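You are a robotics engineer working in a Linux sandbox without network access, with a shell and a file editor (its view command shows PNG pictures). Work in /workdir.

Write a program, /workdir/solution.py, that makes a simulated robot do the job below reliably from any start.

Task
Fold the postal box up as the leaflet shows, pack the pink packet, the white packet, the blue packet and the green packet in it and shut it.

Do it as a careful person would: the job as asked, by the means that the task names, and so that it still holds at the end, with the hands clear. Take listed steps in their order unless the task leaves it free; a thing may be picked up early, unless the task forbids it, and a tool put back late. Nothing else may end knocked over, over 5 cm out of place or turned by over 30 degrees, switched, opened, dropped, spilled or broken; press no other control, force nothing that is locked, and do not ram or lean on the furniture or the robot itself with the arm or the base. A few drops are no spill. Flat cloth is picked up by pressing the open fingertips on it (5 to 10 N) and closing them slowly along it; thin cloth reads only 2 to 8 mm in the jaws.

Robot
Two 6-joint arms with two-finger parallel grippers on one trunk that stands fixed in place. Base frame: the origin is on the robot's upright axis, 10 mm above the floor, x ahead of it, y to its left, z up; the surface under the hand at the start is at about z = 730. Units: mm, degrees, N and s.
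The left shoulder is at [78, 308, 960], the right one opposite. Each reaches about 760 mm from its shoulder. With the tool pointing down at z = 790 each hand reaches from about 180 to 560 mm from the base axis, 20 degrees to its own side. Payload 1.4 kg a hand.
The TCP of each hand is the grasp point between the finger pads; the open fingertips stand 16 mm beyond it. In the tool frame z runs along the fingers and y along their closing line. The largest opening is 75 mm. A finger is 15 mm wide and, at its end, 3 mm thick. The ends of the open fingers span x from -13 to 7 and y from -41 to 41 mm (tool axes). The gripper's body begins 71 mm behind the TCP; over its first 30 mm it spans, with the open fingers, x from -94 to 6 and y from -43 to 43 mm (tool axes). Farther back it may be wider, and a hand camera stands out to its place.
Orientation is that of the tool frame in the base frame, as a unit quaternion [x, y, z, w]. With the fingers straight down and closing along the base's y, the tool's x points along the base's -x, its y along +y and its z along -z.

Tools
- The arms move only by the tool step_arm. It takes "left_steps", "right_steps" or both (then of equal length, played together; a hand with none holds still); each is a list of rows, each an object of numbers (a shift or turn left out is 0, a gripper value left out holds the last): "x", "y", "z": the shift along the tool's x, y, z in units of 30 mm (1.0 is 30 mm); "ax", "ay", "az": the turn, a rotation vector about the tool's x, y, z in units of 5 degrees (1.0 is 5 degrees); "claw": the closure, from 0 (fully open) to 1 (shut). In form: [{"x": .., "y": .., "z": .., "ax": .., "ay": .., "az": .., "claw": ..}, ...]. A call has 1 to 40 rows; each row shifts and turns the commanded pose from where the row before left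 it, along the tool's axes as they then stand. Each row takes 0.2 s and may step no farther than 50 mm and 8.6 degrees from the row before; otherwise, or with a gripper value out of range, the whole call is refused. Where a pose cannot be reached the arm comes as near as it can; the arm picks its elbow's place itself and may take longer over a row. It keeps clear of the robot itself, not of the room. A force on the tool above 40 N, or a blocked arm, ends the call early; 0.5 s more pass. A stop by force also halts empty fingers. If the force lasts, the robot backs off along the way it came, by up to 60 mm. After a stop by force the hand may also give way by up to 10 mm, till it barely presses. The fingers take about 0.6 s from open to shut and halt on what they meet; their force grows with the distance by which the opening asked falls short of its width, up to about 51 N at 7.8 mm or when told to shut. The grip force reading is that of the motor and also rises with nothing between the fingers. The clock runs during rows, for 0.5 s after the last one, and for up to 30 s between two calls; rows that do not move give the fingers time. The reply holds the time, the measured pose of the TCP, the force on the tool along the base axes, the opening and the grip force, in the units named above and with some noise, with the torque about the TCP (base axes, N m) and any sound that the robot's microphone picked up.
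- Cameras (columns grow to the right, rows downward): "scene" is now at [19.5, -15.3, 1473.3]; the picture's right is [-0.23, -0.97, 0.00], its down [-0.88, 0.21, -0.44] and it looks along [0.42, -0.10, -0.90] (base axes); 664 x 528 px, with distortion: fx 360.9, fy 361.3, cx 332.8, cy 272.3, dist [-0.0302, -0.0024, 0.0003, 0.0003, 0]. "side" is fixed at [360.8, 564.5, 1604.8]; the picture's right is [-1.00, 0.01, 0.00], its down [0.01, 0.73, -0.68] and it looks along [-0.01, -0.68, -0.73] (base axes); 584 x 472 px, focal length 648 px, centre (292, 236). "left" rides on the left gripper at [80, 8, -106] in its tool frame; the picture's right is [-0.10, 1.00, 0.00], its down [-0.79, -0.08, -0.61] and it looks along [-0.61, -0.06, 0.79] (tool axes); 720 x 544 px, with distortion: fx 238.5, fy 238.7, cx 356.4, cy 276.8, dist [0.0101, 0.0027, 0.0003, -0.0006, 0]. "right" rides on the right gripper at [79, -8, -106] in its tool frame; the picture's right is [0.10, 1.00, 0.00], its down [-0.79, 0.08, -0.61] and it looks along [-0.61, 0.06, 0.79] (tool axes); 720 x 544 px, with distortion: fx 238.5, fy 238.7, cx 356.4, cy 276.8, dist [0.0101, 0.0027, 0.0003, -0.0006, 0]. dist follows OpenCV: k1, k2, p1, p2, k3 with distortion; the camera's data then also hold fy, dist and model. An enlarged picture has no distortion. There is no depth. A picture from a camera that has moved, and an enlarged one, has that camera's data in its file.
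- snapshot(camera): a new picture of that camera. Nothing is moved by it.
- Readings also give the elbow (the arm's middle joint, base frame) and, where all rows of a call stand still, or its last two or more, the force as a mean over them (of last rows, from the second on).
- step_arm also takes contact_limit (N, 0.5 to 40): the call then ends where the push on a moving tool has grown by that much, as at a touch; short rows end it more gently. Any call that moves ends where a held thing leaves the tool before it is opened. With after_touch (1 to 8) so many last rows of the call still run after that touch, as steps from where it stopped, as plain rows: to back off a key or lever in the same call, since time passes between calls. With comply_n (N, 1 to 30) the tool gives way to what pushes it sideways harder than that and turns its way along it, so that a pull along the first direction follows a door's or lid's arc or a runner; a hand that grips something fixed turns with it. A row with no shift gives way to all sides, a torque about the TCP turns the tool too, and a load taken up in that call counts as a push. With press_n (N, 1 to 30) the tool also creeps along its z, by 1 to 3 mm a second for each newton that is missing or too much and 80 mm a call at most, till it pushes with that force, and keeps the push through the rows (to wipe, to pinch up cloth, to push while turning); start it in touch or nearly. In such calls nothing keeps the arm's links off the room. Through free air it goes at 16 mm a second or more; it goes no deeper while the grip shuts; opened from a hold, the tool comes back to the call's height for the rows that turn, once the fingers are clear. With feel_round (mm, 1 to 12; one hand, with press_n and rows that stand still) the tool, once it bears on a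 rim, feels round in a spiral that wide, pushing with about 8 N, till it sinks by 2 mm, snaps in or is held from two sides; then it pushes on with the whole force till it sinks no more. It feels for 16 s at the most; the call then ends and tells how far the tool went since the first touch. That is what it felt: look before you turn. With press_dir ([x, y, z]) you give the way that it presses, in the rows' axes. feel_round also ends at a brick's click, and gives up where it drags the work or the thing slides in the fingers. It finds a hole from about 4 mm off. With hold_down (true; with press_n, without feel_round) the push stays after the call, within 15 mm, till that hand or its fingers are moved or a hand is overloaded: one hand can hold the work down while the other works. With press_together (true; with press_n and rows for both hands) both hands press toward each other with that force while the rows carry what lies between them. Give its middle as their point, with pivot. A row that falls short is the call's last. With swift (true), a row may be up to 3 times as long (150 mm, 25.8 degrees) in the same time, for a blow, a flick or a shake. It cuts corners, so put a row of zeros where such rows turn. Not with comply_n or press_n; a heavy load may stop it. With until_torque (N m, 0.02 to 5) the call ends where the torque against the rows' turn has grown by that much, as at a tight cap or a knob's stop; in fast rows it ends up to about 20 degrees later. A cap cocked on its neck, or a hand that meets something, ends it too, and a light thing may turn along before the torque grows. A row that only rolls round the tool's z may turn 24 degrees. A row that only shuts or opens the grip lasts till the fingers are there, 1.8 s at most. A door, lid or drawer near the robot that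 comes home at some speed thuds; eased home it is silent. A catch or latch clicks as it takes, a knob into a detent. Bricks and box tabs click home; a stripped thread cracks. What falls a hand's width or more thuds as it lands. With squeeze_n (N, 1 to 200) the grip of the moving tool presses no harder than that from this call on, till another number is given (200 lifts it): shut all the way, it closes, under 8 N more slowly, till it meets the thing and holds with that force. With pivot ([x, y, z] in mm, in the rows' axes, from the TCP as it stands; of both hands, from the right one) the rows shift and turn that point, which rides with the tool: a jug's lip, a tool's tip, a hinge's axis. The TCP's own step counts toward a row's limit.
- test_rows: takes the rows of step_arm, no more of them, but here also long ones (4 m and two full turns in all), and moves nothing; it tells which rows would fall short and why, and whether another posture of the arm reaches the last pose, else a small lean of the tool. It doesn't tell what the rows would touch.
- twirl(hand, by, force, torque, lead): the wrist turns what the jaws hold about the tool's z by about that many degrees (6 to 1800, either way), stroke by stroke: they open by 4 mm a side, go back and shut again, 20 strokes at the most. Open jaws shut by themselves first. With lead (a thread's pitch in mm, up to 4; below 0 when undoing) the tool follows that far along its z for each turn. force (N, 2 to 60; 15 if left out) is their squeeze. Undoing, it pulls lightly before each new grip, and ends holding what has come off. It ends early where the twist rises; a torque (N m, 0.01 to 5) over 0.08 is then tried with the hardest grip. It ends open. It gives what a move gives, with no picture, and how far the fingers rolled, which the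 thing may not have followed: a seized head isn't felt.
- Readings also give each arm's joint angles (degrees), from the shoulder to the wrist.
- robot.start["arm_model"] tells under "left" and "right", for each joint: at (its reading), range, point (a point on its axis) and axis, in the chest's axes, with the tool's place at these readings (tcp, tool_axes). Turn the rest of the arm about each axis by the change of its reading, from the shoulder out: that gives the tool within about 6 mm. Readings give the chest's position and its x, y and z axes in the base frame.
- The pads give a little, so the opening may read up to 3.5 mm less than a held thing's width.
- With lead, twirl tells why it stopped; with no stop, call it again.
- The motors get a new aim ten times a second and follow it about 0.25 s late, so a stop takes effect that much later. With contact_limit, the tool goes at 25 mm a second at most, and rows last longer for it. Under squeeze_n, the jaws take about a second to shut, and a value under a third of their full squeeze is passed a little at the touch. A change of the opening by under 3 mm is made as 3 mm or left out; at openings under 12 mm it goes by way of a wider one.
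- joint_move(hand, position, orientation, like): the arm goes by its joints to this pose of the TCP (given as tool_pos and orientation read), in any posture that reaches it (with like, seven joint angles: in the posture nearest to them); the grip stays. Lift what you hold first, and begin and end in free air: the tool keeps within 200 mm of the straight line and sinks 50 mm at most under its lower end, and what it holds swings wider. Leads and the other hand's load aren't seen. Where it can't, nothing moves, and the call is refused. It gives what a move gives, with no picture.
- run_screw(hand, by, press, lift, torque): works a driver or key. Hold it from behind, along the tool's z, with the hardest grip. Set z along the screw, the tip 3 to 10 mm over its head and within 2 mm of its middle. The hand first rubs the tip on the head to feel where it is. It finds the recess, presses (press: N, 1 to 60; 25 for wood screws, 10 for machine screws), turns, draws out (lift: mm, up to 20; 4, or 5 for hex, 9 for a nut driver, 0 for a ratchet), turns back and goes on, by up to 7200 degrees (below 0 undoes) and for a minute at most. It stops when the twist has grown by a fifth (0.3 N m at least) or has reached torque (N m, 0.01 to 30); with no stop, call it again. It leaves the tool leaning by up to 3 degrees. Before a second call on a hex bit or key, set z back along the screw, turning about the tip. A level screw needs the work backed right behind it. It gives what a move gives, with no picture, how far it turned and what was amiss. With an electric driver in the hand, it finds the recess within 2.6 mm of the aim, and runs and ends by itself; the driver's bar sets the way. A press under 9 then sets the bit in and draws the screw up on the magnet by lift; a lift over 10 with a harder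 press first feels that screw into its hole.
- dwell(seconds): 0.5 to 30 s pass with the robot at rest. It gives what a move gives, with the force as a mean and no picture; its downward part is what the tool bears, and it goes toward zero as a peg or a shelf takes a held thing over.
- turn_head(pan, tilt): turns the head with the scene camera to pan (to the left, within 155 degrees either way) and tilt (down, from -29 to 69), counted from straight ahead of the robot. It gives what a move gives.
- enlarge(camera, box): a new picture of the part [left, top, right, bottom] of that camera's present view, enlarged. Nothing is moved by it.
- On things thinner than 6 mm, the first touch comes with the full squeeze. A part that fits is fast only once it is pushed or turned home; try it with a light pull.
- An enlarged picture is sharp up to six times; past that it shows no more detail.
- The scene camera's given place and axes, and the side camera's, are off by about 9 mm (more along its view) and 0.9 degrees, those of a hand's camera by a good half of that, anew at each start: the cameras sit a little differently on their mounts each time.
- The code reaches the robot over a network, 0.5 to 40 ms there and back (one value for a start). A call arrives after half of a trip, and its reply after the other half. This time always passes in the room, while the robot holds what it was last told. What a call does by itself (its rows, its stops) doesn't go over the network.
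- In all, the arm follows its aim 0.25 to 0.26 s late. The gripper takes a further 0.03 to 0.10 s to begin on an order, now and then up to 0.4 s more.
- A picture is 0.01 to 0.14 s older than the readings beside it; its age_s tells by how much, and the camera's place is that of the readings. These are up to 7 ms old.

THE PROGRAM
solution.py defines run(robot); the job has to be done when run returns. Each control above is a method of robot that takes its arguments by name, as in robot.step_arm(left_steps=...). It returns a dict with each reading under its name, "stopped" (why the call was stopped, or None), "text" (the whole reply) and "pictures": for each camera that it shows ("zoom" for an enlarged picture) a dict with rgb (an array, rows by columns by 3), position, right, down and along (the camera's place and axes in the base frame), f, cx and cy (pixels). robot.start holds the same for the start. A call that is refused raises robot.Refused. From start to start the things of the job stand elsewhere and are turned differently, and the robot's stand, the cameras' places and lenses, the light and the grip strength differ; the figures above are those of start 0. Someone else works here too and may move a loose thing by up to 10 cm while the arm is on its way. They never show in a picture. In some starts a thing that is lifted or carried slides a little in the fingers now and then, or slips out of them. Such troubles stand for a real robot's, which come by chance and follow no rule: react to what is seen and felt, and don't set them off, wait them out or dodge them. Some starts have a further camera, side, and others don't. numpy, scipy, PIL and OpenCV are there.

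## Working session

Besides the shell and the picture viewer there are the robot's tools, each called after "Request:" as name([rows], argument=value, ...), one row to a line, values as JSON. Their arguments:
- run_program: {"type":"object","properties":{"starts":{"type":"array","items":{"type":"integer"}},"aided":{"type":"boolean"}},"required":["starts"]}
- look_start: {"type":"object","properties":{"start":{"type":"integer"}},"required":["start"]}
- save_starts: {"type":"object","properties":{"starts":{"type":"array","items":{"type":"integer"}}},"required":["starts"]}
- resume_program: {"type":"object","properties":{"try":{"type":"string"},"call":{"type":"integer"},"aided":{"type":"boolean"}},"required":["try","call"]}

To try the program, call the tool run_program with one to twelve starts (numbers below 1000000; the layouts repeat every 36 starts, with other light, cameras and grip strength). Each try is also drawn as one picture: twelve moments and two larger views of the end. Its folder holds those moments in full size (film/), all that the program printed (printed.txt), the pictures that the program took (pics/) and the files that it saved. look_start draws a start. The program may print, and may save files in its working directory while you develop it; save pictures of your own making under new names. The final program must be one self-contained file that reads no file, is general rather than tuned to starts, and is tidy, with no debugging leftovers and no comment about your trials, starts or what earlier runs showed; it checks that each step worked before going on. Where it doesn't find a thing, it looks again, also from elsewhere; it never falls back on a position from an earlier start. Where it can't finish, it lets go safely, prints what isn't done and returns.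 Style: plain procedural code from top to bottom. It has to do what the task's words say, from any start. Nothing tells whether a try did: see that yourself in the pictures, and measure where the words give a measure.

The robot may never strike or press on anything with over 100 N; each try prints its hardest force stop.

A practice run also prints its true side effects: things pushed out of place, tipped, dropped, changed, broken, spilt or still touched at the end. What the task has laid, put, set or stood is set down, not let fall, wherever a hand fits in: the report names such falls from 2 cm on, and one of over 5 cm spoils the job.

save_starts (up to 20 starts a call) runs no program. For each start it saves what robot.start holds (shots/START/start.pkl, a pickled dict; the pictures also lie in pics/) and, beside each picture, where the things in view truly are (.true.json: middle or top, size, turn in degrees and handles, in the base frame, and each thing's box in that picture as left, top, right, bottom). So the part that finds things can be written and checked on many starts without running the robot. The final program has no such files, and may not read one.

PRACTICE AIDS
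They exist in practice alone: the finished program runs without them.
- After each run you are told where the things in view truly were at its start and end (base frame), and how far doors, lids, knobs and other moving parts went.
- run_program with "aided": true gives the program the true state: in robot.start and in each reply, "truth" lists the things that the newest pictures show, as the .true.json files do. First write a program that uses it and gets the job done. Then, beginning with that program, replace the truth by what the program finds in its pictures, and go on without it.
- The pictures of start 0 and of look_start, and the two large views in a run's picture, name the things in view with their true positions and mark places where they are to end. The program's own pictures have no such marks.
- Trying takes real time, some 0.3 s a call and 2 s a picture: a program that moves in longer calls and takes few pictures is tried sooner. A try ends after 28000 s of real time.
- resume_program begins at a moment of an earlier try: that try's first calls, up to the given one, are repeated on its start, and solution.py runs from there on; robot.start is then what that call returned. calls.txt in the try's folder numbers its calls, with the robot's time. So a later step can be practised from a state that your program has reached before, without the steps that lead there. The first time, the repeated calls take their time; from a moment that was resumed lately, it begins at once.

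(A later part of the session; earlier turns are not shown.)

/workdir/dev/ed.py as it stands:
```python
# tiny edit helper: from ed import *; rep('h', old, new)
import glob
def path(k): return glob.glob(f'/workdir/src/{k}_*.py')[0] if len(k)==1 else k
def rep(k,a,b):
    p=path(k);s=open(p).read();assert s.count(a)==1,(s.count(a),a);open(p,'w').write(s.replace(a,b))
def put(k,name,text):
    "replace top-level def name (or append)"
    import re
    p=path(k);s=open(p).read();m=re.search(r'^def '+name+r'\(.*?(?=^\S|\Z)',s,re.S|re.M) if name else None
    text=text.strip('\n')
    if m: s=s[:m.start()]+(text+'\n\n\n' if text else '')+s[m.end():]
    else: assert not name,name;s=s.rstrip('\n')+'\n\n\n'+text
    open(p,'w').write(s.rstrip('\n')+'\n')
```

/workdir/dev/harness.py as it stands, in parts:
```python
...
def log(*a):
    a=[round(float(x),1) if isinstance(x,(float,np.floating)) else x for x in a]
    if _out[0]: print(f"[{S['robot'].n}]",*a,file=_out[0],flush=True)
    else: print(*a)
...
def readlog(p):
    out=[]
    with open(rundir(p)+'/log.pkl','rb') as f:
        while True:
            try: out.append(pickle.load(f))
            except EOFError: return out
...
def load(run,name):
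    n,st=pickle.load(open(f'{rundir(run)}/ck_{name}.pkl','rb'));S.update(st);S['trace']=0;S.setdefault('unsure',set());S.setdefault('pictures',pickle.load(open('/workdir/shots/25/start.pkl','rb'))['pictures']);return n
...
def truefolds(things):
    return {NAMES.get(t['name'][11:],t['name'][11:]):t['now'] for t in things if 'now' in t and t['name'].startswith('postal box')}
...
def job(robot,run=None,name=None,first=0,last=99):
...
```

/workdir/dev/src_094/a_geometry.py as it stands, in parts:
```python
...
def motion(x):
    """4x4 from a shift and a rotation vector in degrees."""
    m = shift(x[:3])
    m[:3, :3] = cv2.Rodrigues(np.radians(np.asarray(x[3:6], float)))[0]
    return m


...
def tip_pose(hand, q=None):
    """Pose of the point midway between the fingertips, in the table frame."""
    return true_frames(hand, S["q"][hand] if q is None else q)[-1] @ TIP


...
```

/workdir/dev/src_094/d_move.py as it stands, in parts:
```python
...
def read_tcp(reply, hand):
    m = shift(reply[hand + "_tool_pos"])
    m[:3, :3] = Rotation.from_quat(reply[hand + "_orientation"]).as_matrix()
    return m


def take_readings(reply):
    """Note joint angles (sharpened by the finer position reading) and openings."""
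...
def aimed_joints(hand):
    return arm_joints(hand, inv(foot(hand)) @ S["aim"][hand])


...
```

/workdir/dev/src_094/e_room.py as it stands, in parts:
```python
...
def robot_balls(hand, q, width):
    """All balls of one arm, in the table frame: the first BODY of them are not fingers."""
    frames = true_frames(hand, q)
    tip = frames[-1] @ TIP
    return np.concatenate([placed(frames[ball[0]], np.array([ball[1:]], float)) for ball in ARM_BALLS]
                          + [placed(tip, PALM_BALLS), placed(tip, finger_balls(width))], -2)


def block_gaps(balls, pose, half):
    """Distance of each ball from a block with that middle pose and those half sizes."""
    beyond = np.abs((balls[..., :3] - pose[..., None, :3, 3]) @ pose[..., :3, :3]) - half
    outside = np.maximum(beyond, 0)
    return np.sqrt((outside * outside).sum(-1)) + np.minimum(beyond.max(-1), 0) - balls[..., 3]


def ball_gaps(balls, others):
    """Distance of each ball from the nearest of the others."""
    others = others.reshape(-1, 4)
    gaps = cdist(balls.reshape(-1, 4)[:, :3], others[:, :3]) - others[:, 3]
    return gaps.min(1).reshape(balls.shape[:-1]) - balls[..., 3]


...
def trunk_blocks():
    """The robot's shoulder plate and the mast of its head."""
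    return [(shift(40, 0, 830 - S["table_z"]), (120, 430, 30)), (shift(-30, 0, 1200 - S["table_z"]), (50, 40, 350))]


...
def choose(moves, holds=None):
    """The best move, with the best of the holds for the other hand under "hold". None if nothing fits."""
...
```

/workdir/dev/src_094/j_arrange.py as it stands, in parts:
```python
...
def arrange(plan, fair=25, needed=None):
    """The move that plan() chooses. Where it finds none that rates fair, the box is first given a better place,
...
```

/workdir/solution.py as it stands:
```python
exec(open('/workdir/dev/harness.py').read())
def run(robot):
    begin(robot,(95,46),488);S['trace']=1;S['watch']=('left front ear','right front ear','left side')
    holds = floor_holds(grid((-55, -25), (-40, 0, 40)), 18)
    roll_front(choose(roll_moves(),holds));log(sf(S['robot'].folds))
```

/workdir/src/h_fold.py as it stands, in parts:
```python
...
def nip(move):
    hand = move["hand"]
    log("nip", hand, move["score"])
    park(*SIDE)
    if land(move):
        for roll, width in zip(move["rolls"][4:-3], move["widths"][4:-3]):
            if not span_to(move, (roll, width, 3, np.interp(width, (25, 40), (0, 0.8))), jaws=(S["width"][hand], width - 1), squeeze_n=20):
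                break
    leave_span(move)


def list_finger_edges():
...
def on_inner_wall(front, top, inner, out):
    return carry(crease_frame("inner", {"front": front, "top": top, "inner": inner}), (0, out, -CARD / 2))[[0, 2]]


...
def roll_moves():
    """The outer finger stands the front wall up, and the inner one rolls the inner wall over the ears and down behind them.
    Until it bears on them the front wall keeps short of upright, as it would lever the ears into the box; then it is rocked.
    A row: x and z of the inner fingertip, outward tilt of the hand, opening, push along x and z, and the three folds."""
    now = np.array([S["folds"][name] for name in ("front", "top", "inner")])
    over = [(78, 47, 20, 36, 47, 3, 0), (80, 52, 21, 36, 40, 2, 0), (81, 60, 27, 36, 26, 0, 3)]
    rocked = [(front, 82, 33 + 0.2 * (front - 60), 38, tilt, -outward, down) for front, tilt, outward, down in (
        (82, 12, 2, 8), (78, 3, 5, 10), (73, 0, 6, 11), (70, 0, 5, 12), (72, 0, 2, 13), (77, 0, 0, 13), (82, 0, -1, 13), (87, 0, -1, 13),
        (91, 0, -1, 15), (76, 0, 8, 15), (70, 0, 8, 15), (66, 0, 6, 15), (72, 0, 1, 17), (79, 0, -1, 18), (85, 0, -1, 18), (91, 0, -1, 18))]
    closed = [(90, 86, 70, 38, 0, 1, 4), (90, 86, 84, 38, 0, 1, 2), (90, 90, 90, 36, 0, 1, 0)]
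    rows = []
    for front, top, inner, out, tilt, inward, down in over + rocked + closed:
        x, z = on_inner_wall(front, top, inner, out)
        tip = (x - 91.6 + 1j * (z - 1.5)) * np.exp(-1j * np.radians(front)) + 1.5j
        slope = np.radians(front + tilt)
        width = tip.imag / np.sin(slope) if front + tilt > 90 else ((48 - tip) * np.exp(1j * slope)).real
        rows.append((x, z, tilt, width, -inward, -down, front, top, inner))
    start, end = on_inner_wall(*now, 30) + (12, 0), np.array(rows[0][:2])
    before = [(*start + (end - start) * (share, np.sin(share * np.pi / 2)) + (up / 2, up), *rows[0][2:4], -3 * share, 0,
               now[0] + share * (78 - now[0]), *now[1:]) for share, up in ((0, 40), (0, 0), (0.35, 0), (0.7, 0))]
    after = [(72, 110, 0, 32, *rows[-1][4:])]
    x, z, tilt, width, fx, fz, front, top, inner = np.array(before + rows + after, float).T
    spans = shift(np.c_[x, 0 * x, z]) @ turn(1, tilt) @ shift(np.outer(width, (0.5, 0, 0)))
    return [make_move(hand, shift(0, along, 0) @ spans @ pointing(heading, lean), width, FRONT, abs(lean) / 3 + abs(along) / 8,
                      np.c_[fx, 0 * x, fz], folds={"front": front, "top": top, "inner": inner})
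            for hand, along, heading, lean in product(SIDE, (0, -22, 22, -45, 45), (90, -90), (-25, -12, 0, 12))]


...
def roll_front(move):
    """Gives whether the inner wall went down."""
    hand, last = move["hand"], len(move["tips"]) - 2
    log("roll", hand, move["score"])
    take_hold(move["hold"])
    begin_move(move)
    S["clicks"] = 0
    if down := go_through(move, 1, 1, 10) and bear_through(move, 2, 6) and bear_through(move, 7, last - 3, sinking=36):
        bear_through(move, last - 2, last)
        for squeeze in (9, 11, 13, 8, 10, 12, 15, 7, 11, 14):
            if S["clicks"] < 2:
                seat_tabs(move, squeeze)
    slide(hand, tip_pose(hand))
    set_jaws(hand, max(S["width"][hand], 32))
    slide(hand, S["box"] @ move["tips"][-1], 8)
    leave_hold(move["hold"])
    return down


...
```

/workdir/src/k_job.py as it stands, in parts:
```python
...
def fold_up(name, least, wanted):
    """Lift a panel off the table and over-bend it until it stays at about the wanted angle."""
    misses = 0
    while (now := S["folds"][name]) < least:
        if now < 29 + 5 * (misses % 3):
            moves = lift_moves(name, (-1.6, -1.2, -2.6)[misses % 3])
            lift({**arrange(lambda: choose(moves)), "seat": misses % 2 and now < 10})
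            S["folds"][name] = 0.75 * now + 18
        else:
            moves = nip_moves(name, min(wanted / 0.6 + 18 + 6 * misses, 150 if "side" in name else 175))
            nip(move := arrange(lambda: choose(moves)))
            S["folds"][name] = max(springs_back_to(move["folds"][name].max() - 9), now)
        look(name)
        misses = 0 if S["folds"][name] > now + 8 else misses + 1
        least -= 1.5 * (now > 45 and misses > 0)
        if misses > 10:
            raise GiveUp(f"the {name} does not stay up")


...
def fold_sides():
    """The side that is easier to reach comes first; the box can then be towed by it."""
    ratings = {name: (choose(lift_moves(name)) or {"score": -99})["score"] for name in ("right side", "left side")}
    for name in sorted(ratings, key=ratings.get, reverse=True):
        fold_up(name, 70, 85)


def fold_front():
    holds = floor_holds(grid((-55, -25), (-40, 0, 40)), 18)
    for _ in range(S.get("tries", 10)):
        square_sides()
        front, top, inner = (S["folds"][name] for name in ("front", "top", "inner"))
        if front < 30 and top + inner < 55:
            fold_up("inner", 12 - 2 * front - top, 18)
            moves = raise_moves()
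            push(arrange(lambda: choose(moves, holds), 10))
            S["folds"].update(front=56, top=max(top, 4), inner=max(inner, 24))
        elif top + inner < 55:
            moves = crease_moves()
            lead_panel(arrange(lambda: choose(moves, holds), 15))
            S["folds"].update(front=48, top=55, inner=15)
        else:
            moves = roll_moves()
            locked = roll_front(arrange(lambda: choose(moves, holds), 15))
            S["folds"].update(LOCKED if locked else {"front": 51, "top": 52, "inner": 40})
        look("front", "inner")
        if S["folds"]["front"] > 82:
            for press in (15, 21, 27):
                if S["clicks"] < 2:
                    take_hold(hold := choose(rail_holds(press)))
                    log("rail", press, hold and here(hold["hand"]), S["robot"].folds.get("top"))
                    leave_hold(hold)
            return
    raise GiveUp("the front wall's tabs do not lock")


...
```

```bash
cd /workdir; cat > dev/x.py <<'E'
exec(open('/workdir/dev/harness.py').read())
for d in sorted(glob.glob('/workdir/runs/*')):
    if not os.path.exists(d+'/log.pkl'): continue
    r,s=os.path.basename(d).split('_start');out=[];F={};rest=None;inroll=False
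    try: L=readlog((r,s))
    except Exception: continue
    for x in L:
        if len(x)!=4 or not isinstance(x[3],dict): continue
        F.update(truefolds(x[3].get('truth') or []));g=lambda k:F.get(k,0)
        both=g('top')+g('inner')
        if 25<g('front')<58 and both<125: rest=f"{g('top'):.0f},{g('inner'):.0f},s{g('left side'):.0f},e{g('left front ear'):.0f}";inroll=False;ear=0
        if rest and g('front')+both>178: ear=max(ear,g('left front ear'),g('right front ear'))
        if both>172 and not inroll and rest: out.append(f"{rest}>e{ear:.0f} t{g('top'):.0f}/{g('inner'):.0f}");inroll=True
    if out: print(r,' '.join(out),end=' | ')
E
python3 dev/x.py
```

```text
034 32,63,s81,e83>e94 t55/123 | 038 32,63,s81,e83>e97 t69/110 | 079 53,21,s80,e82>e106 t70/110 | 083 56,21,s78,e82>e110 t70/105 | 084 56,21,s78,e82>e110 t70/109 | 085 56,21,s78,e82>e110 t70/109 | 086 57,21,s80,e82>e111 t72/102 | 087 57,21,s80,e82>e110 t69/111 | 088 57,21,s80,e82>e110 t70/109 | 089 57,21,s80,e82>e110 t70/108 | 090 45,26,s78,e80>e106 t70/107 | 090 54,33,s77,e78>e108 t70/106 | 
```

```bash
cd /workdir; cat > dev/x.py <<'E'
exec(open('/workdir/dev/harness.py').read())
for r in list(range(30,42))+list(range(69,80)):
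    try: L=readlog(r)
    except Exception: continue
    F={};seq=[]
    for x in L:
        if len(x)!=4: continue
        F.update(truefolds(x[3].get('truth') or []));v=np.array([F.get(k,0) for k in('front','top','inner')])
        seq.append((v,'click' in x[3]['text']))
    keep=[];V=np.array([v for v,_ in seq]);tot=V.sum(1)
    last=0;d=1
    for i in range(1,len(tot)):
        if d*(tot[i]-tot[last])>=0: last=i
        elif abs(tot[i]-tot[last])>25: keep.append(last);d=-d;last=i
    keep=[0]+keep+[last,len(tot)-1]
    print(r,' '.join(dict.fromkeys('/'.join(f'{a:.0f}' for a in V[i]) for i in keep if tot[i]>20)),'CLICK'*any(c for _,c in seq))
E
python3 dev/x.py
```

```text
30 11/98/11 2/66/6 8/116/12 -0/65/4 
31 81/16/8 45/11/4 
32 6/83/15 0/42/5 86/76/36 52/50/20 
33 86/48/95 51/32/63 
34 91/55/123 52/32/67 
35  
36 122/39/5 66/36/4 
37 -0/157/15 -0/86/4 90/86/14 51/83/5 
38 90/72/108 52/35/63 
39 91/33/88 90/80/101 90/79/100 CLICK
40 90/80/101 90/78/101 
41 0/0/101 
69 79/4/113 44/2/66 
70 -0/8/91 0/1/46 30/10/90 10/-0/50 30/9/97 9/-0/53 
71 -0/2/45 -0/1/62 -0/-1/23 -0/7/102 -0/1/52 -0/5/76 -0/5/75 -0/1/53 
72 -0/4/48 -0/0/21 -0/8/47 -0/1/22 -0/8/48 -0/1/23 -0/8/49 -0/1/24 -0/8/51 -0/1/25 -0/9/50 -0/9/52 -0/1/26 -0/8/54 -0/1/27 
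73 -0/3/46 105/20/51 60/7/27 99/21/49 60/8/27 
74 98/32/46 56/15/25 94/31/49 56/15/26 
75 93/9/39 47/1/24 3/94/23 28/49/18 93/63/24 49/49/21 
76 89/-4/106 49/16/61 
77 49/49/21 38/46/20 
78 90/97/56 51/55/29 
79 90/70/110 51/51/60 
```

```bash
cd /workdir; cat runs/039*/solution.py; cut -c1-150 runs/039*/o.txt | tail -22
```

```text
exec(open('/workdir/dev/harness.py').read())
def run(robot):
    robot=begin(robot,38,'hooked')
    move=S['move'];hand, last = move["hand"], len(move["tips"]) - 3
    bear_through(move,12,last,floating=range(12,30))
    slide(hand,tip_pose(hand));see()
    S['folds'].update(front=90,top=72,inner=108)
    set_jaws(hand,16);slide(hand,at((88,45,12),pointing(90,5)),4)
    set_jaws(hand,0,squeeze_n=15);st(hand);see()
    leave_hold(move['hold']);park('right')
    slide(hand,at((88,95,12),pointing(90,5)),4);see()
    checkpoint('pinched')
    y=here(hand)[1]-4
    for lean,f in ((15,0),(20,0),(23,0),(24,5),(24,10),(25,15),(25,20),(26,25),(26,30),(26,35),(26,40)):
        q=tip_joints(hand,at((88,y,12),pointing(90,lean)))
        ok=follow(hand,np.linspace(S['want'][hand],q,4)[1:],(0,0,-f),(-92,0,-85));log(q);st(hand,f);tell()
        if not ok: break
    sidez(100,(100,0,30))
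    slide(hand,at((88,y,12),pointing(90,15)),4);tell()
    set_jaws(hand,32,squeeze_n=200);tell()
    slide(hand,at((88,y,112),pointing(90,0)),8)
    see();park('left','right');sidez(80,(100,0,30))
    checkpoint('front')
[540]  ([319.0, 27.0, 739.0], 68.0, 2) front 90 top 64 inner 116 RS 88 RFE 90 RBE -3 LS 88 LFE 90 LBE 84
[541] [30.1 66.2 62.3 79.  85.4  5.4]
[541] 20 left tip [89.1 14.7 20.1] want [88.  13.7 13.7] dq [ 0.2 -0.1 -0.9  1.8  0.6 -0.1] F [-0.9  1.  21.7] 9.1 9.7
[542]  ([319.0, 27.0, 739.0], 68.0, 2) front 90 top 67 inner 113 RS 88 RFE 90 RBE -3 LS 88 LFE 90 LBE 84
[543] [30.  67.5 60.3 80.7 85.3  5.3]
[543] 25 left tip [88.7 16.5 19.4] want [88.  13.7 13.8] dq [ 0.3  0.4 -1.3  2.3  0.6 -0.1] F [ 1.   3.8 27.3] 9.2 10.1
[544]  ([320.0, 26.0, 741.0], 68.0, 3) front 90 top 74 inner 106 back 1 RS 88 RFE 90 RBE -3 LS 88 LFE 90 LBE 84
[545] TEXT heard: click, click
[545] [30.  67.5 60.3 80.7 85.3  5.3]
[545] 30 left tip [88.  18.1 16.4] want [88.  13.7 13.8] dq [ 0.4  0.4 -0.5  1.6  0.5  0. ] F [ 0.2  2.9 31.1] 9.2 11.2
[546]  ([320.0, 26.0, 740.0], 68.0, 2) front 90 top 80 inner 101 back 1 RS 89 RFE 90 RBE -3 LS 89 LFE 90 LBE 84
[547] [30.  67.5 60.3 80.7 85.3  5.3]
[547] 35 left tip [88.2 18.3 16. ] want [88.  13.7 13.8] dq [ 0.3  0.3 -0.3  1.4  0.5  0. ] F [-0.7 -1.4 34.4] 9.2 10.8
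[548]  ([320.0, 26.0, 740.0], 68.0, 2) front 90 top 80 inner 101 RS 89 RFE 90 RBE -3 LS 89 LFE 90 LBE 84
[549] STOPPED stopped in row 3 (left hand): the force on the tool passed its limit at 42 N (the readings are from after the stop); the commanded pose 
[549] [30.  67.5 60.3 80.7 85.3  5.3]
[549] 40 left tip [88.6 17.4 24.9] want [88.6 17.4 24.9] dq [0. 0. 0. 0. 0. 0.] F [-0.7 -7.8  2.3] 9.2 10.4
[550]  ([317.0, 28.0, 742.0], 68.0, 3) front 90 top 81 inner 100 back 1 RS 89 RFE 90 RBE -3 LS 89 LFE 90 LBE 84
[553]  ([316.0, 28.0, 736.0], 68.0, 0) front 90 top 81 inner 100 RS 89 RFE 90 RBE -3 LS 89 LFE 90 LBE 84
[555]  ([316.0, 28.0, 736.0], 68.0, 0) front 90 top 79 inner 100 RS 89 RFE 90 RBE -3 LS 89 LFE 90 LBE 84
[557]  ([316.0, 28.0, 736.0], 68.0, 0) front 90 top 79 inner 100 RS 89 RFE 90 RBE -3 LS 89 LFE 90 LBE 84
[559] CHECKPOINT front
```

```bash
cd /workdir; cat > dev/e_.py <<'E'
from ed import *
s=open(path('h')).read()
a=s.index('    over = [(78');b=s.index('        tip = (x - 91.6')
s=s[:a]+'''    over = [(80, 47, 20, 45, 3, 0), (82, 50, 21, 38, 2, 0), (83, 56, 25, 26, 0, 3)]
    pressed = [(84, 62, 34, 12, -2, 8), (86, 62, 42, 3, -2, 12), (88, 60, 48, 0, -1, 15), (90, 58, 54, 0, 0, 18), (90, 58, 58, 0, 0, 21)]
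    rocked = [(80, 78, 33, 0, -8, 14), (74, 82, 30, 0, -8, 12), (72, 82, 30, 0, -5, 9), (72, 80, 28, 0, 0, 4), (78, 80, 32, 0, 2, 7),
              (84, 80, 36, 0, 2, 9), (88, 80, 42, 0, 1, 12), (91, 75, 46, 0, 1, 16), (91, 70, 52, 0, 1, 21)]
    closed = [(90, 86, 70, 0, 1, 4), (90, 86, 84, 0, 1, 2), (90, 90, 90, 0, 1, 0)]
    rows = []
    for front, top, inner, tilt, inward, down in over + pressed + rocked + closed:
        x, z = on_inner_wall(front, top, inner, 37)
'''+s[b:]
s=s.replace('share * (78 - now[0])','share * (80 - now[0])').replace('on_inner_wall(*now, 30) + (12, 0)','on_inner_wall(*now, 36) + (12, 0)')
s=s.replace('''    Until it bears on them the front wall keeps short of upright, as it would lever the ears into the box; then it is rocked.
''','''    Ears that were dragged into the box hold it up; then it is drawn outward to free them, and pressed again.
''').replace('sinking=36','sinking=33')
open(path('h'),'w').write(s)
rep('h','''squeeze_n=20):
                break
''','''squeeze_n=20):
                break
        if move["linger"]:
            take_readings(S["robot"].dwell(seconds=move["linger"]))
''')
rep('k','nip(move := arrange(lambda: choose(moves)))','nip(move := {**arrange(lambda: choose(moves)), "linger": 6 * ("side" in name and now > 45)})')
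rep('k','fold_up(name, 70, 85)','fold_up(name, 81, 85)')
rep('k','S.get("tries", 10)','S.get("tries", 6)')
E
cd dev; python3 e_.py; cd ..; cat > solution.py <<'E'
exec(open('/workdir/dev/harness.py').read())
def run(robot): job(robot)
E
cp solution.py dev/whole.py; dev/dryall 12 35
```

```text
12 0.89 1.25 778 | 12 58 s place 4 tow 3 aside 1 draw 1 low push14 lead27 push36 | ok ['12']
35 1.31 1.18 2 | 35 31 s place 2 tow 2 aside 0 draw 0 low push20 lead26 push28 | ok ['12']
```

Request:
run_program(starts=[41,48], aided=true)

```text
start 41: the program ran to its end; ended at 1638 s after 852 calls; force stops 1, the hardest at 40 N; side effects: none; picture: runs/098_start41/film.png
truly, at the start (base frame, mm): postal box middle [381.0, -161.0, 745.0], turned 140.0 degrees; packet middle [570.0, 20.0, 756.0], turned -130.0 degrees; postal box inside top [380.0, -163.0, 746.0], turned 140.0 degrees; packet middle [583.0, 258.0, 753.0], turned -56.0 degrees; packet middle [585.0, 146.0, 754.0], turned -4.0 degrees; packet middle [702.0, -26.0, 757.0], turned -122.0 degrees; postal box back wall middle [307.0, -250.0, 745.0], turned to -0.0 degrees (shut 90.0, open 0.0); postal box right side middle [281.0, -77.0, 745.0], turned to 0.0 degrees (shut 90.0, open 0.0); postal box left side middle [481.0, -246.0, 745.0], turned to 0.0 degrees (shut 90.0, open 0.0); postal box right back ear middle [207.0, -165.0, 745.0], turned to 0.0 degrees (shut 90.0, open 0.0); postal box left back ear middle [407.0, -334.0, 745.0], turned to 0.0 degrees (shut 90.0, open 0.0); postal box lid middle [235.0, -334.0, 745.0], turned to 0.0 degrees (shut 90.0, open 0.0); postal box front wall middle [456.0, -73.0, 745.0], turned to -0.0 degrees (shut 90.0, open 0.0); postal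 box wall top middle [473.0, -52.0, 745.0], turned to -0.0 degrees (shut 90.0, open 0.0); postal box right lid wing middle [141.0, -259.0, 745.0], turned to 0.0 degrees (shut 90.0, open 0.0); postal box left lid wing middle [326.0, -415.0, 745.0], turned to 0.0 degrees (shut 90.0, open 0.0)
truly, at the end (base frame, mm): postal box middle [421.0, 30.0, 745.0], turned 168.0 degrees; packet middle [307.0, -648.0, 756.0], turned 125.0 degrees; postal box inside top [421.0, 29.0, 746.0], turned 168.0 degrees; packet middle [583.0, 258.0, 753.0], turned -56.0 degrees; packet middle [648.0, 177.0, 754.0], turned -12.0 degrees; packet middle [702.0, -26.0, 757.0], turned -122.0 degrees; postal box leaflet middle [538.0, -430.0, 876.0], turned -131.0 degrees; postal box lid flap middle [356.0, -287.0, 761.0], turned to 56.9 degrees (shut 90.0, open 0.0); postal box right lid wing middle [257.0, -170.0, 745.0], turned to 0.1 degrees (shut 90.0, open 0.0); postal box lid middle [376.0, -191.0, 745.0], turned to 0.0 degrees (shut 90.0, open 0.0)
truly, parts that move: postal box back wall turns from 90 (shut) to 0 (open) degrees: -0 at the start, -0.7 to 0.5 on the way, -0 at the end; postal box right side turns from 90 (shut) to 0 (open) degrees: 0 at the start, 0 to 136.8 on the way, 88.8 at the end; postal box left side turns from 90 (shut) to 0 (open) degrees: 0 at the start, 0 to 137.1 on the way, 88.8 at the end; postal box right back ear turns from 90 (shut) to 0 (open) degrees: 0 at the start, -4.7 to 150.7 on the way, 80.4 at the end; postal box left back ear turns from 90 (shut) to 0 (open) degrees: 0 at the start, -5.4 to 144.3 on the way, 76.3 at the end; postal box lid turns from 90 (shut) to 0 (open) degrees: 0 at the start, 0 to 0.2 on the way, 0 at the end; postal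 box front wall turns from 90 (shut) to 0 (open) degrees: -0 at the start, -2.2 to 94.2 on the way, 89.5 at the end; postal box wall top turns from 90 (shut) to 0 (open) degrees: -0 at the start, -0 to 102.3 on the way, 81.6 at the end

start 48: the program ran to its end; ended at 2338 s after 1239 calls; force stops 0; side effects: post box lid is still touched; picture: runs/098_start48/film.png
truly, at the start (base frame, mm): postal box middle [384.0, -5.0, 734.0], turned 130.0 degrees; packet middle [499.0, 366.0, 746.0], turned 20.0 degrees; postal box inside top [383.0, -7.0, 736.0], turned 130.0 degrees; packet middle [560.0, 291.0, 742.0], turned 94.0 degrees; packet middle [660.0, 144.0, 743.0], turned -8.0 degrees; packet middle [648.0, 254.0, 747.0], turned 132.0 degrees; postal box back wall middle [295.0, -80.0, 734.0], turned to -0.0 degrees (shut 90.0, open 0.0); postal box right back ear middle [212.0, 21.0, 734.0], turned to 0.0 degrees (shut 90.0, open 0.0); postal box right side middle [301.0, 95.0, 734.0], turned to 0.0 degrees (shut 90.0, open 0.0); postal box lid middle [211.0, -150.0, 734.0], turned to 0.0 degrees (shut 90.0, open 0.0); postal box right lid wing middle [131.0, -60.0, 734.0], turned to 0.0 degrees (shut 90.0, open 0.0); postal box left back ear middle [379.0, -179.0, 734.0], turned to 0.0 degrees (shut 90.0, open 0.0); postal box left side middle [468.0, -106.0, 734.0], turned to 0.0 degrees (shut 90.0, open 0.0); postal box left lid wing middle [286.0, -245.0, 734.0], turned to 0.0 degrees (shut 90.0, open 0.0); postal box front wall middle [473.0, 69.0, 734.0], turned to -0.0 degrees (shut 90.0, open 0.0); postal box right front ear middle [391.0, 170.0, 734.0], turned to -0.0 degrees (shut 90.0, open 0.0)
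truly, at the end (base frame, mm): postal box middle [429.0, 52.0, 734.0], turned 162.0 degrees; packet middle [393.0, 91.0, 749.0], turned -19.0 degrees; postal box inside top [429.0, 50.0, 736.0], turned 162.0 degrees; packet middle [474.0, 64.0, 745.0], turned -19.0 degrees; packet middle [378.0, 22.0, 746.0], turned -17.0 degrees; packet middle [466.0, -8.0, 750.0], turned 155.0 degrees; postal box lid middle [425.0, 39.0, 820.0], turned to 63.3 degrees (shut 90.0, open 0.0); postal box lid flap middle [454.0, 130.0, 850.0], turned to 51.8 degrees (shut 90.0, open 0.0); postal box left lid wing middle [524.0, 19.0, 805.0], turned to 93.7 degrees (shut 90.0, open 0.0); postal box back wall middle [401.0, -35.0, 758.0], turned to 90.5 degrees (shut 90.0, open 0.0); postal box right lid wing middle [332.0, 81.0, 805.0], turned to 93.0 degrees (shut 90.0, open 0.0); postal box wall top middle [456.0, 136.0, 783.0], turned to 79.0 degrees (shut 90.0, open 0.0); postal box inner wall middle [455.0, 133.0, 760.0], turned to 99.9 degrees (shut 90.0, open 0.0); postal box left back ear middle [478.0, -56.0, 759.0], turned to 90.0 degrees (shut 90.0, open 0.0); postal box right back ear middle [326.0, -7.0, 759.0], turned to 90.0 degrees (shut 90.0, open 0.0); postal box left side middle [531.0, 19.0, 758.0], turned to 88.6 degrees (shut 90.0, open 0.0)
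truly, parts that move: postal box back wall turns from 90 (shut) to 0 (open) degrees: -0 at the start, -0.7 to 90.5 on the way, 90.5 at the end; postal box right back ear turns from 90 (shut) to 0 (open) degrees: 0 at the start, -6.5 to 150.4 on the way, 90 at the end; postal box right side turns from 90 (shut) to 0 (open) degrees: 0 at the start, 0 to 137.6 on the way, 88.5 at the end; postal box lid turns from 90 (shut) to 0 (open) degrees: 0 at the start, -1.5 to 63.3 on the way, 63.3 at the end; postal box right lid wing turns from 90 (shut) to 0 (open) degrees: 0 at the start, 0 to 172 on the way, 93 at the end; postal box left back ear turns from 90 (shut) to 0 (open) degrees: 0 at the start, -0.7 to 149.8 on the way, 90 at the end; postal box left side turns from 90 (shut) to 0 (open) degrees: 0 at the start, 0 to 134.5 on the way, 88.6 at the end; postal box left lid wing turns from 90 (shut) to 0 (open) degrees: 0 at the start, 0 to 172 on the way, 93.7 at the end
```

```bash
cd /workdir; sed -i "s|^            out.append(f+|            f=re.sub(r' ?(top\|inner\|[LR]FE) -?\\\\d+/-?\\\\d+','',f) if not f.startswith(('front','LFE','RFE')) and len(f.split())>2 else f\n            out.append(f+|" dev/s; dev/s 98
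```

```text
098_start41 blank 80 leaflet [469 -377 -131] 130 cal left 11 32 cal right 10 49 moved [-0 -0 -0] liftR58 RS 15; liftR58 RS 24; liftR58 RS 37; nipR59 RS 57; nipR59 RS 76; nipR59 RS 80; liftR47 LS 4; liftR46 LS 18; liftR51 STOPPED@249 stopped in row 3 right hand: the force on the tool passed its limit at 40 N the readings a LS 30; nipR59 LS 61/57; nipR59 LS 82; <0@297 412s>
 pushR34 LFE 11; pushR34 LFE 76;  pushL48 RFE 77;  pushR46 LBE 76;  place[430 30 78] 23 aside pink [568 12 51] right [310 -650 -54] 47 there pink [10 -9 -0] aside pink [569 12 50] right [310 -650 -54] 47 there pink [8 -9 -0] aside pink [569 12 53] right [310 -650 -54] 40 there pink [8 -11 -3] aside pink [568 12 51] right [310 -650 -54] 46 there pink [8 -10 -1] aside pink [568 11 51] right [310 -650 -54] 47 there pink [7 -9 -1] grip pink right 46 43 put pink 43 [-413 -264 3] [-411 -268 6] aside blue [585 138 -3] left [650 170 -12] 23 there blue [-5 -3 -4] grip blue left 22 45 put blue 45 [434 15 6] [436 11 8] tow RS 80; pushR41 RBE 80; <4@463 815s>
 LS 83; RS 81; liftL47 inner 12; pushL40 front 48 inner 19/14; leadL25 front 36 top 48/54 inner 23/13;  RS 80; rollL49 down 8.8 23.8 22.8 70.0 down 9.8 10.9 19.5 69.7 down 8.9 22.2 18.5 70.6 down 9.8 9.8 20.3 69.7 down 9.8 11.1 18.2 69.6 down 8.9 20.5 19.5 70.5 down 8.9 20.2 17.6 71.3 down 8.9 21.7 19.6 70.4 down 8.9 22.5 18.7 70.6 down 9.0 18.8 20.3 73.1 front 90 inner 102; heard: click click rail 15 [85 3 51] 81 <5@656 1184s>
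 liftR59  flap 0; liftR59  flap 18; liftR59  flap 35; nipR59  flap 59; liftR44 STOPPED@735 out of reach STOPPED@736 out of reach  RW 5/0; liftR45 STOPPED@746 out of reach STOPPED@747 out of reach  RW 3; liftR41 STOPPED@757 out of reach STOPPED@758 out of reach  RW 2; liftR44 STOPPED@768 out of reach STOPPED@769 out of reach  RW 2; liftR44 STOPPED@779 out of reach STOPPED@780 out of reach  RW 2; liftR41 STOPPED@790 out of reach STOPPED@791 out of reach  RW 2; liftR43 STOPPED@801 out of reach STOPPED@802 out of reach  RW 3; liftR44 STOPPED@812 out of reach STOPPED@813 out of reach  RW 3; liftR40 STOPPED@823 out of reach STOPPED@824 out of reach  RW 2; liftR43 STOPPED@834 out of reach STOPPED@835 out of reach  RW 2; liftR44 STOPPED@845 out of reach STOPPED@846 out of reach  RW 3; GIVEUP@852 the right wing does not stay up
098_start48 blank 75 leaflet [521 -267 -141] 132 cal left 10 63 cal right 11 27 moved [0 0 -0] liftR59 LS 18; liftR59 LS 33; nipR59 LS 54; nipR59 LS 79; nipL59 LS 80; place[470 -90 30] 39 tow LS 82; liftR58 RS 17; liftR58 RS 29; liftR58 RS 41; nipR59 RS 58; nipR59 RS 78; nipR59 RS 81; <0@309 445s>
 place[350 -10 78] 38 tow LS 81; pushL45 LFE 75;  pushL45 RFE 74;  pushR41 LBE 82;  place[430 70 78] 32 aside white [564 282 90] left [610 350 5] 54 there white [4 -2 2] grip white left 54 42 put white 42 [404 -185 3] [407 -188 6] tow LS 81; pushR35 RBE 83; <4@437 741s>
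 RS 81; liftL52 inner 13; pushL31 front 46 inner 20; RS 81; leadL25 front 39 top 47/52 inner 21/16;  RS 80; rollL43 down 17.7 12.9 21.2 91.7 down 17.4 13.1 21.2 89.9 down 17.1 12.3 21.2 88.1 down 16.9 9.0 21.8 86.6 down 16.3 12.6 21.6 84.6 down 15.8 12.0 21.4 82.7 down 15.3 16.9 21.3 81.3 down 15.5 8.1 21.9 80.6 down 15.0 11.6 21.5 79.5 down 14.7 15.8 21.4 78.8 front 50 inner 48/52 RS 74/82 RFE 75/80 LS 74/81 LFE 75/79; LS 81; rollL46 down 10.7 6.9 21.1 70.0 down 10.6 7.9 20.5 70.0 down 9.0 15.7 22.1 72.1 down 9.7 9.1 23.7 69.6 down 8.7 27.7 24.0 69.6 down 12.2 10.1 22.3 71.6 down 12.7 12.2 18.4 71.8 down 12.2 8.5 19.2 70.8 down 12.0 8.3 18.5 70.6 down 9.7 11.3 18.2 69.5 front 50 top 60/52 inner 55/61 RS 74/84 RFE 75/82 LS 74/84 LFE 75/82;  LS 85; rollL46 STOPPED@747 out of reach down 10.3 8.9 5.2 69.6 down 10.2 8.4 3.2 69.6 down 9.0 22.1 5.4 71.3 down 10.0 10.6 6.9 69.6 down 10.0 10.1 5.3 69.5 down 9.0 19.7 5.3 71.3 down 8.9 23.6 6.5 75.9 down 9.3 8.5 5.8 79.9 heard: click click down 8.8 31.6 7.8 80.4 STOPPED@800 out of reach front 90 inner 102; <5@803 1460s>
 liftR56 flap 15 LBE 87/81; liftR56 flap 32; nipR51 flap 54; place[530 10 42] 40 tow RS 89; liftR46 RW 19; liftR58 RW 33; nipR59 RW 40; nipR59 RW 75; nipR59 RW 93; place[350 -10 78] 42 tow front 89; liftR58 LW 0; liftR58 LW 16; liftR59 LW 25; liftR59 LW 43; nipR59 LW 82; nipR59 LW 94; <6@1087 1963s>
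 place[430 50 72] 35 tow front 89; leadR40 back 11 lid 3/-1 LBE 87/82; pushR10 back 31 lid 0 LBE 87/82; <7@1145 2087s>
 there pink [-1 2 -1] grip pink left 58 43 put pink 43 [25 46 3] [24 43 4]  there white [-1 1 -1] grip white left 43 41 put white 41 [26 -49 5] [24 -52 6]  there blue [6 -1 179] grip blue left 25 45 put blue 17 [163 -199 38] [-44 35 15] there blue [-0 -2 0] grip blue left 24 46 put blue 46 [-44 36 14] [-44 35 15]  there green [-7 -7 6] grip green left 24 43 put green 43 [-45 -49 5] [-46 -52 6] <11@1209 2190s>
 shutR42 STOPPED@1237 out of reach STOPPED@1238 out of reach STOPPED@1239 out of reach GIVEUP@1239 the left arm finds no free way
```

```bash
cd /workdir; cat > dev/x.py <<'E'
exec(open('/workdir/dev/harness.py').read())
for run,ns in (((98,41),(734,735,736)),((98,48),(746,747,800,1236,1237,1238))):
    load(run,'end')
    for n,c,k,x in readlog(run):
        if n in ns:
            h=[a for a in SIDE if a+'_steps' in k][0];take_readings(x)
            print(n,h,len(k[h+'_steps']),S['q'][h],'other',S['q'][OTHER[h]],tip_pose(h)[:3,3],[l[:420] for l in x['text'].split('\n') if 'reach' in l])
E
python3 dev/x.py
```

```text
734 right 7 [ 48.9  21.4 134.9  16.6  90.1 -32.1] other [-45.1  -0.1  85.2  82.2  90.1   0. ] [ 258.5 -150.2    4.5] []
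735 right 5 [ 49.1  21.7 134.9  16.4  89.7 -32. ] other [-45.1  -0.1  85.2  82.2  90.1   0. ] [ 257.2 -148.5    3.3] ["right hand out of reach, approached as far as the arm can: row 5 (row 5: the arm would meet the robot's body; short by 9.0 mm and 2.0 degrees)"]
736 right 9 [ 49.1  21.7 134.9  16.4  89.7 -32. ] other [-45.1  -0.1  85.2  82.2  90.1   0. ] [ 257.3 -148.5    3.3] ["right hand out of reach, approached as far as the arm can: row 1 (row 1: the arm would meet the robot's body; short by 20.0 mm and 4.0 degrees)"]
746 left 3 [20.2 41.9 98.3 33.  86.4  5.7] other [ 38.2  46.7  95.9  21.6  67.8 -98.1] [416.5 155.   14.6] []
747 left 2 [20.1 41.7 98.3 33.1 86.2  5.6] other [ 38.2  46.7  95.9  21.6  67.8 -98.1] [416.8 154.5  15.7] ["left hand out of reach, approached as far as the arm can: row 1 (row 1: the arm can't take that pose from this posture; short by 0.0 mm and 4.0 degrees)"]
800 right 35 [-14.5  19.2  72.6  87.1 101.8 -16.4] other [-45.2  -0.7  85.7  81.4  89.9  -0.4] [ 349.8 -432.6  281.3] ['right hand out of reach, approached as far as the arm can: row 27 (row 27: joint 4 at its end (1 is at the shoulder); short by 17.0 mm and 5.0 degrees)']
1236 left 2 [  0.7  55.9  65.1  73.7  41.1 -86. ] other [33.4 42.1 85.  30.8 73.4 53.2] [478.3 181.   81. ] []
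1237 left 13 [25.9 46.2 58.5 70.6 86.5  4.7] other [33.4 42.1 85.  30.8 73.4 53.2] [450.2  98.  146.4] ['left hand out of reach, approached as far as the arm can: row 13 (row 13: the arm would meet the other arm; short by 11.0 mm and 5.0 degrees)']
1238 left 3 [26.  46.2 58.5 70.6 86.5  4.7] other [33.4 42.1 85.  30.8 73.4 53.2] [450.2  97.9 146.4] ['left hand out of reach, approached as far as the arm can: row 1 (row 1: the arm would meet the other arm; short by 5.0 mm and 2.0 degrees)']
```

View /workdir/runs/098_start48/film.png

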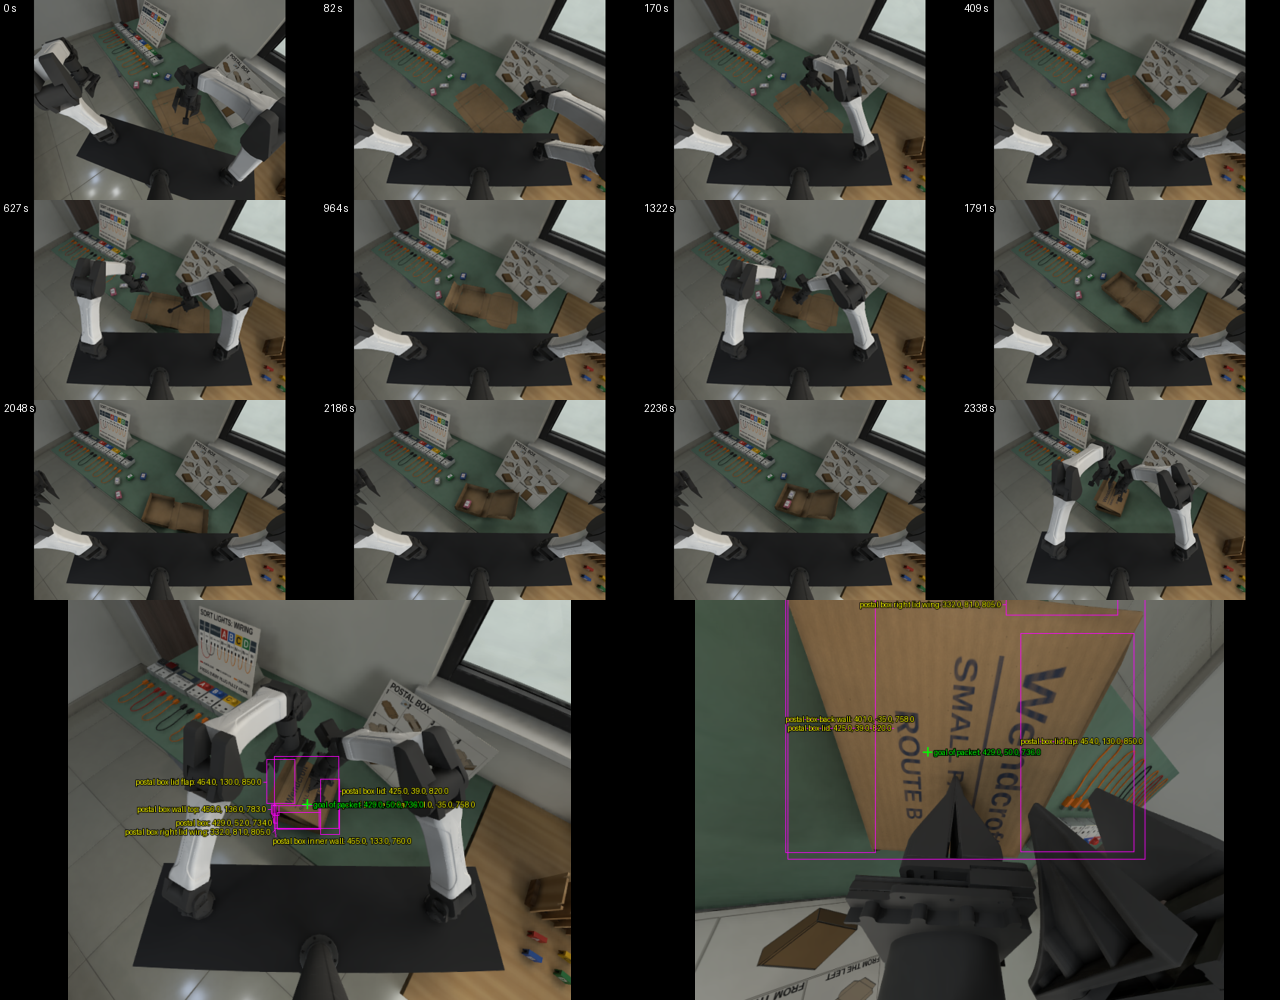

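```bash
cd /workdir; cat > dev/x.py <<'E'
exec(open('/workdir/dev/harness.py').read())
def rowm(r): return motion(np.array([r.get(k,0) for k in("x","y","z","ax","ay","az")])*[30,30,30,5,5,5])
for run,ck,a,b in (((98,41),'end',700,736),((98,48),'end',715,750),((98,48),'end',1205,1237)):
    load(run,ck);aim=None
    for n,c,k,x in readlog(run):
        if n==249 and run[1]==41: print(x['stopped'])
        if n==735 and run[1]==41: print([l for l in x['text'].split('\n') if not l.startswith(('left_','right_','chest','head','time'))])
        if not a<=n<=b or 'left_tool_pos' not in x: continue
        take_readings(x)
        if aim is None:
            if all(np.abs(S['q'][h]-PARKED).max()<2 for h in SIDE): aim={h:read_tcp(x,h) for h in SIDE}
            continue
        for h in SIDE:
            for i,r in enumerate(k.get(h+'_steps',[])):
                aim[h]=aim[h]@rowm(r)
                if (run[1],n) in((41,735),(48,746),(48,747)) or n==1237 and i>10:
                    S['aim']=aim;q=aimed_joints(h);B=robot_balls(h,q,S['width'][h]);O=robot_balls(OTHER[h],aimed_joints(OTHER[h]),S['width'][OTHER[h]])
                    g=block_gaps(B[4:],*trunk_blocks()[0]);o=ball_gaps(B,O)
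                    print(n,i+1,q,'plate',round(g.min()),g.argmin()+4,B[g.argmin()+4],'other',round(o.min()),o.argmin(),ball_gaps(O,B).argmin())
E
python3 dev/x.py
```

```text
stopped in row 3 (right hand): the force on the tool passed its limit at 40 N (the readings are from after the stop); the commanded pose is now the measured one
["right hand out of reach, approached as far as the arm can: row 5 (row 5: the arm would meet the robot's body; short by 9.0 mm and 2.0 degrees)", "right joints allow a turn about the tool's z of: [30.0, 0.0]", 'stops so far: 1, the hardest at 40 N']
735 1 [ 49.4  23.9 134.   15.5  87.7 -32.2] plate 34 90 [ 205.9 -129.8   72.    12. ] other 339 9 0
735 2 [ 49.4  23.7 135.   15.5  87.1 -31.7] plate 29 90 [ 200.9 -133.7   71.4   12. ] other 341 9 0
735 3 [ 49.4  24.6 135.5  15.1  85.6 -31.6] plate 24 90 [ 196.4 -134.8   68.1   12. ] other 342 9 0
735 4 [ 49.4  25.7 136.1  14.4  83.7 -31.6] plate 19 90 [ 190.7 -136.3   64.2   12. ] other 345 9 0
735 5 [ 49.5  26.9 136.9  13.7  81.5 -31.5] plate 12 90 [ 183.8 -138.2   59.9   12. ] other 347 9 0
746 1 [19.8 49.  97.3 31.4 83.   4.1] plate 143 16 [328.7 186.7 115.3  26. ] other 188 23 7
746 2 [19.8 49.1 97.9 31.4 83.6  4.3] plate 140 16 [325.7 187.8 114.2  26. ] other 189 23 7
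746 3 [19.8 49.2 98.5 31.5 84.1  4.5] plate 137 16 [322.7 188.9 113.2  26. ] other 189 23 9
747 1 [19.8 49.2 98.5 31.5 84.1  4.5] plate 137 16 [322.7 188.9 113.2  26. ] other 189 23 9
747 2 [19.8 49.2 98.5 31.5 84.1  4.5] plate 137 16 [322.7 188.9 113.2  26. ] other 189 23 9
1237 12 [25.1 45.6 57.9 70.5 86.1  2.4] plate 247 16 [378.  141.7 288.2  26. ] other 15 99 9
1237 13 [27.9 45.2 58.  69.9 90.7 10.3] plate 237 16 [365.4 113.1 287.9  26. ] other 5 17 9
```

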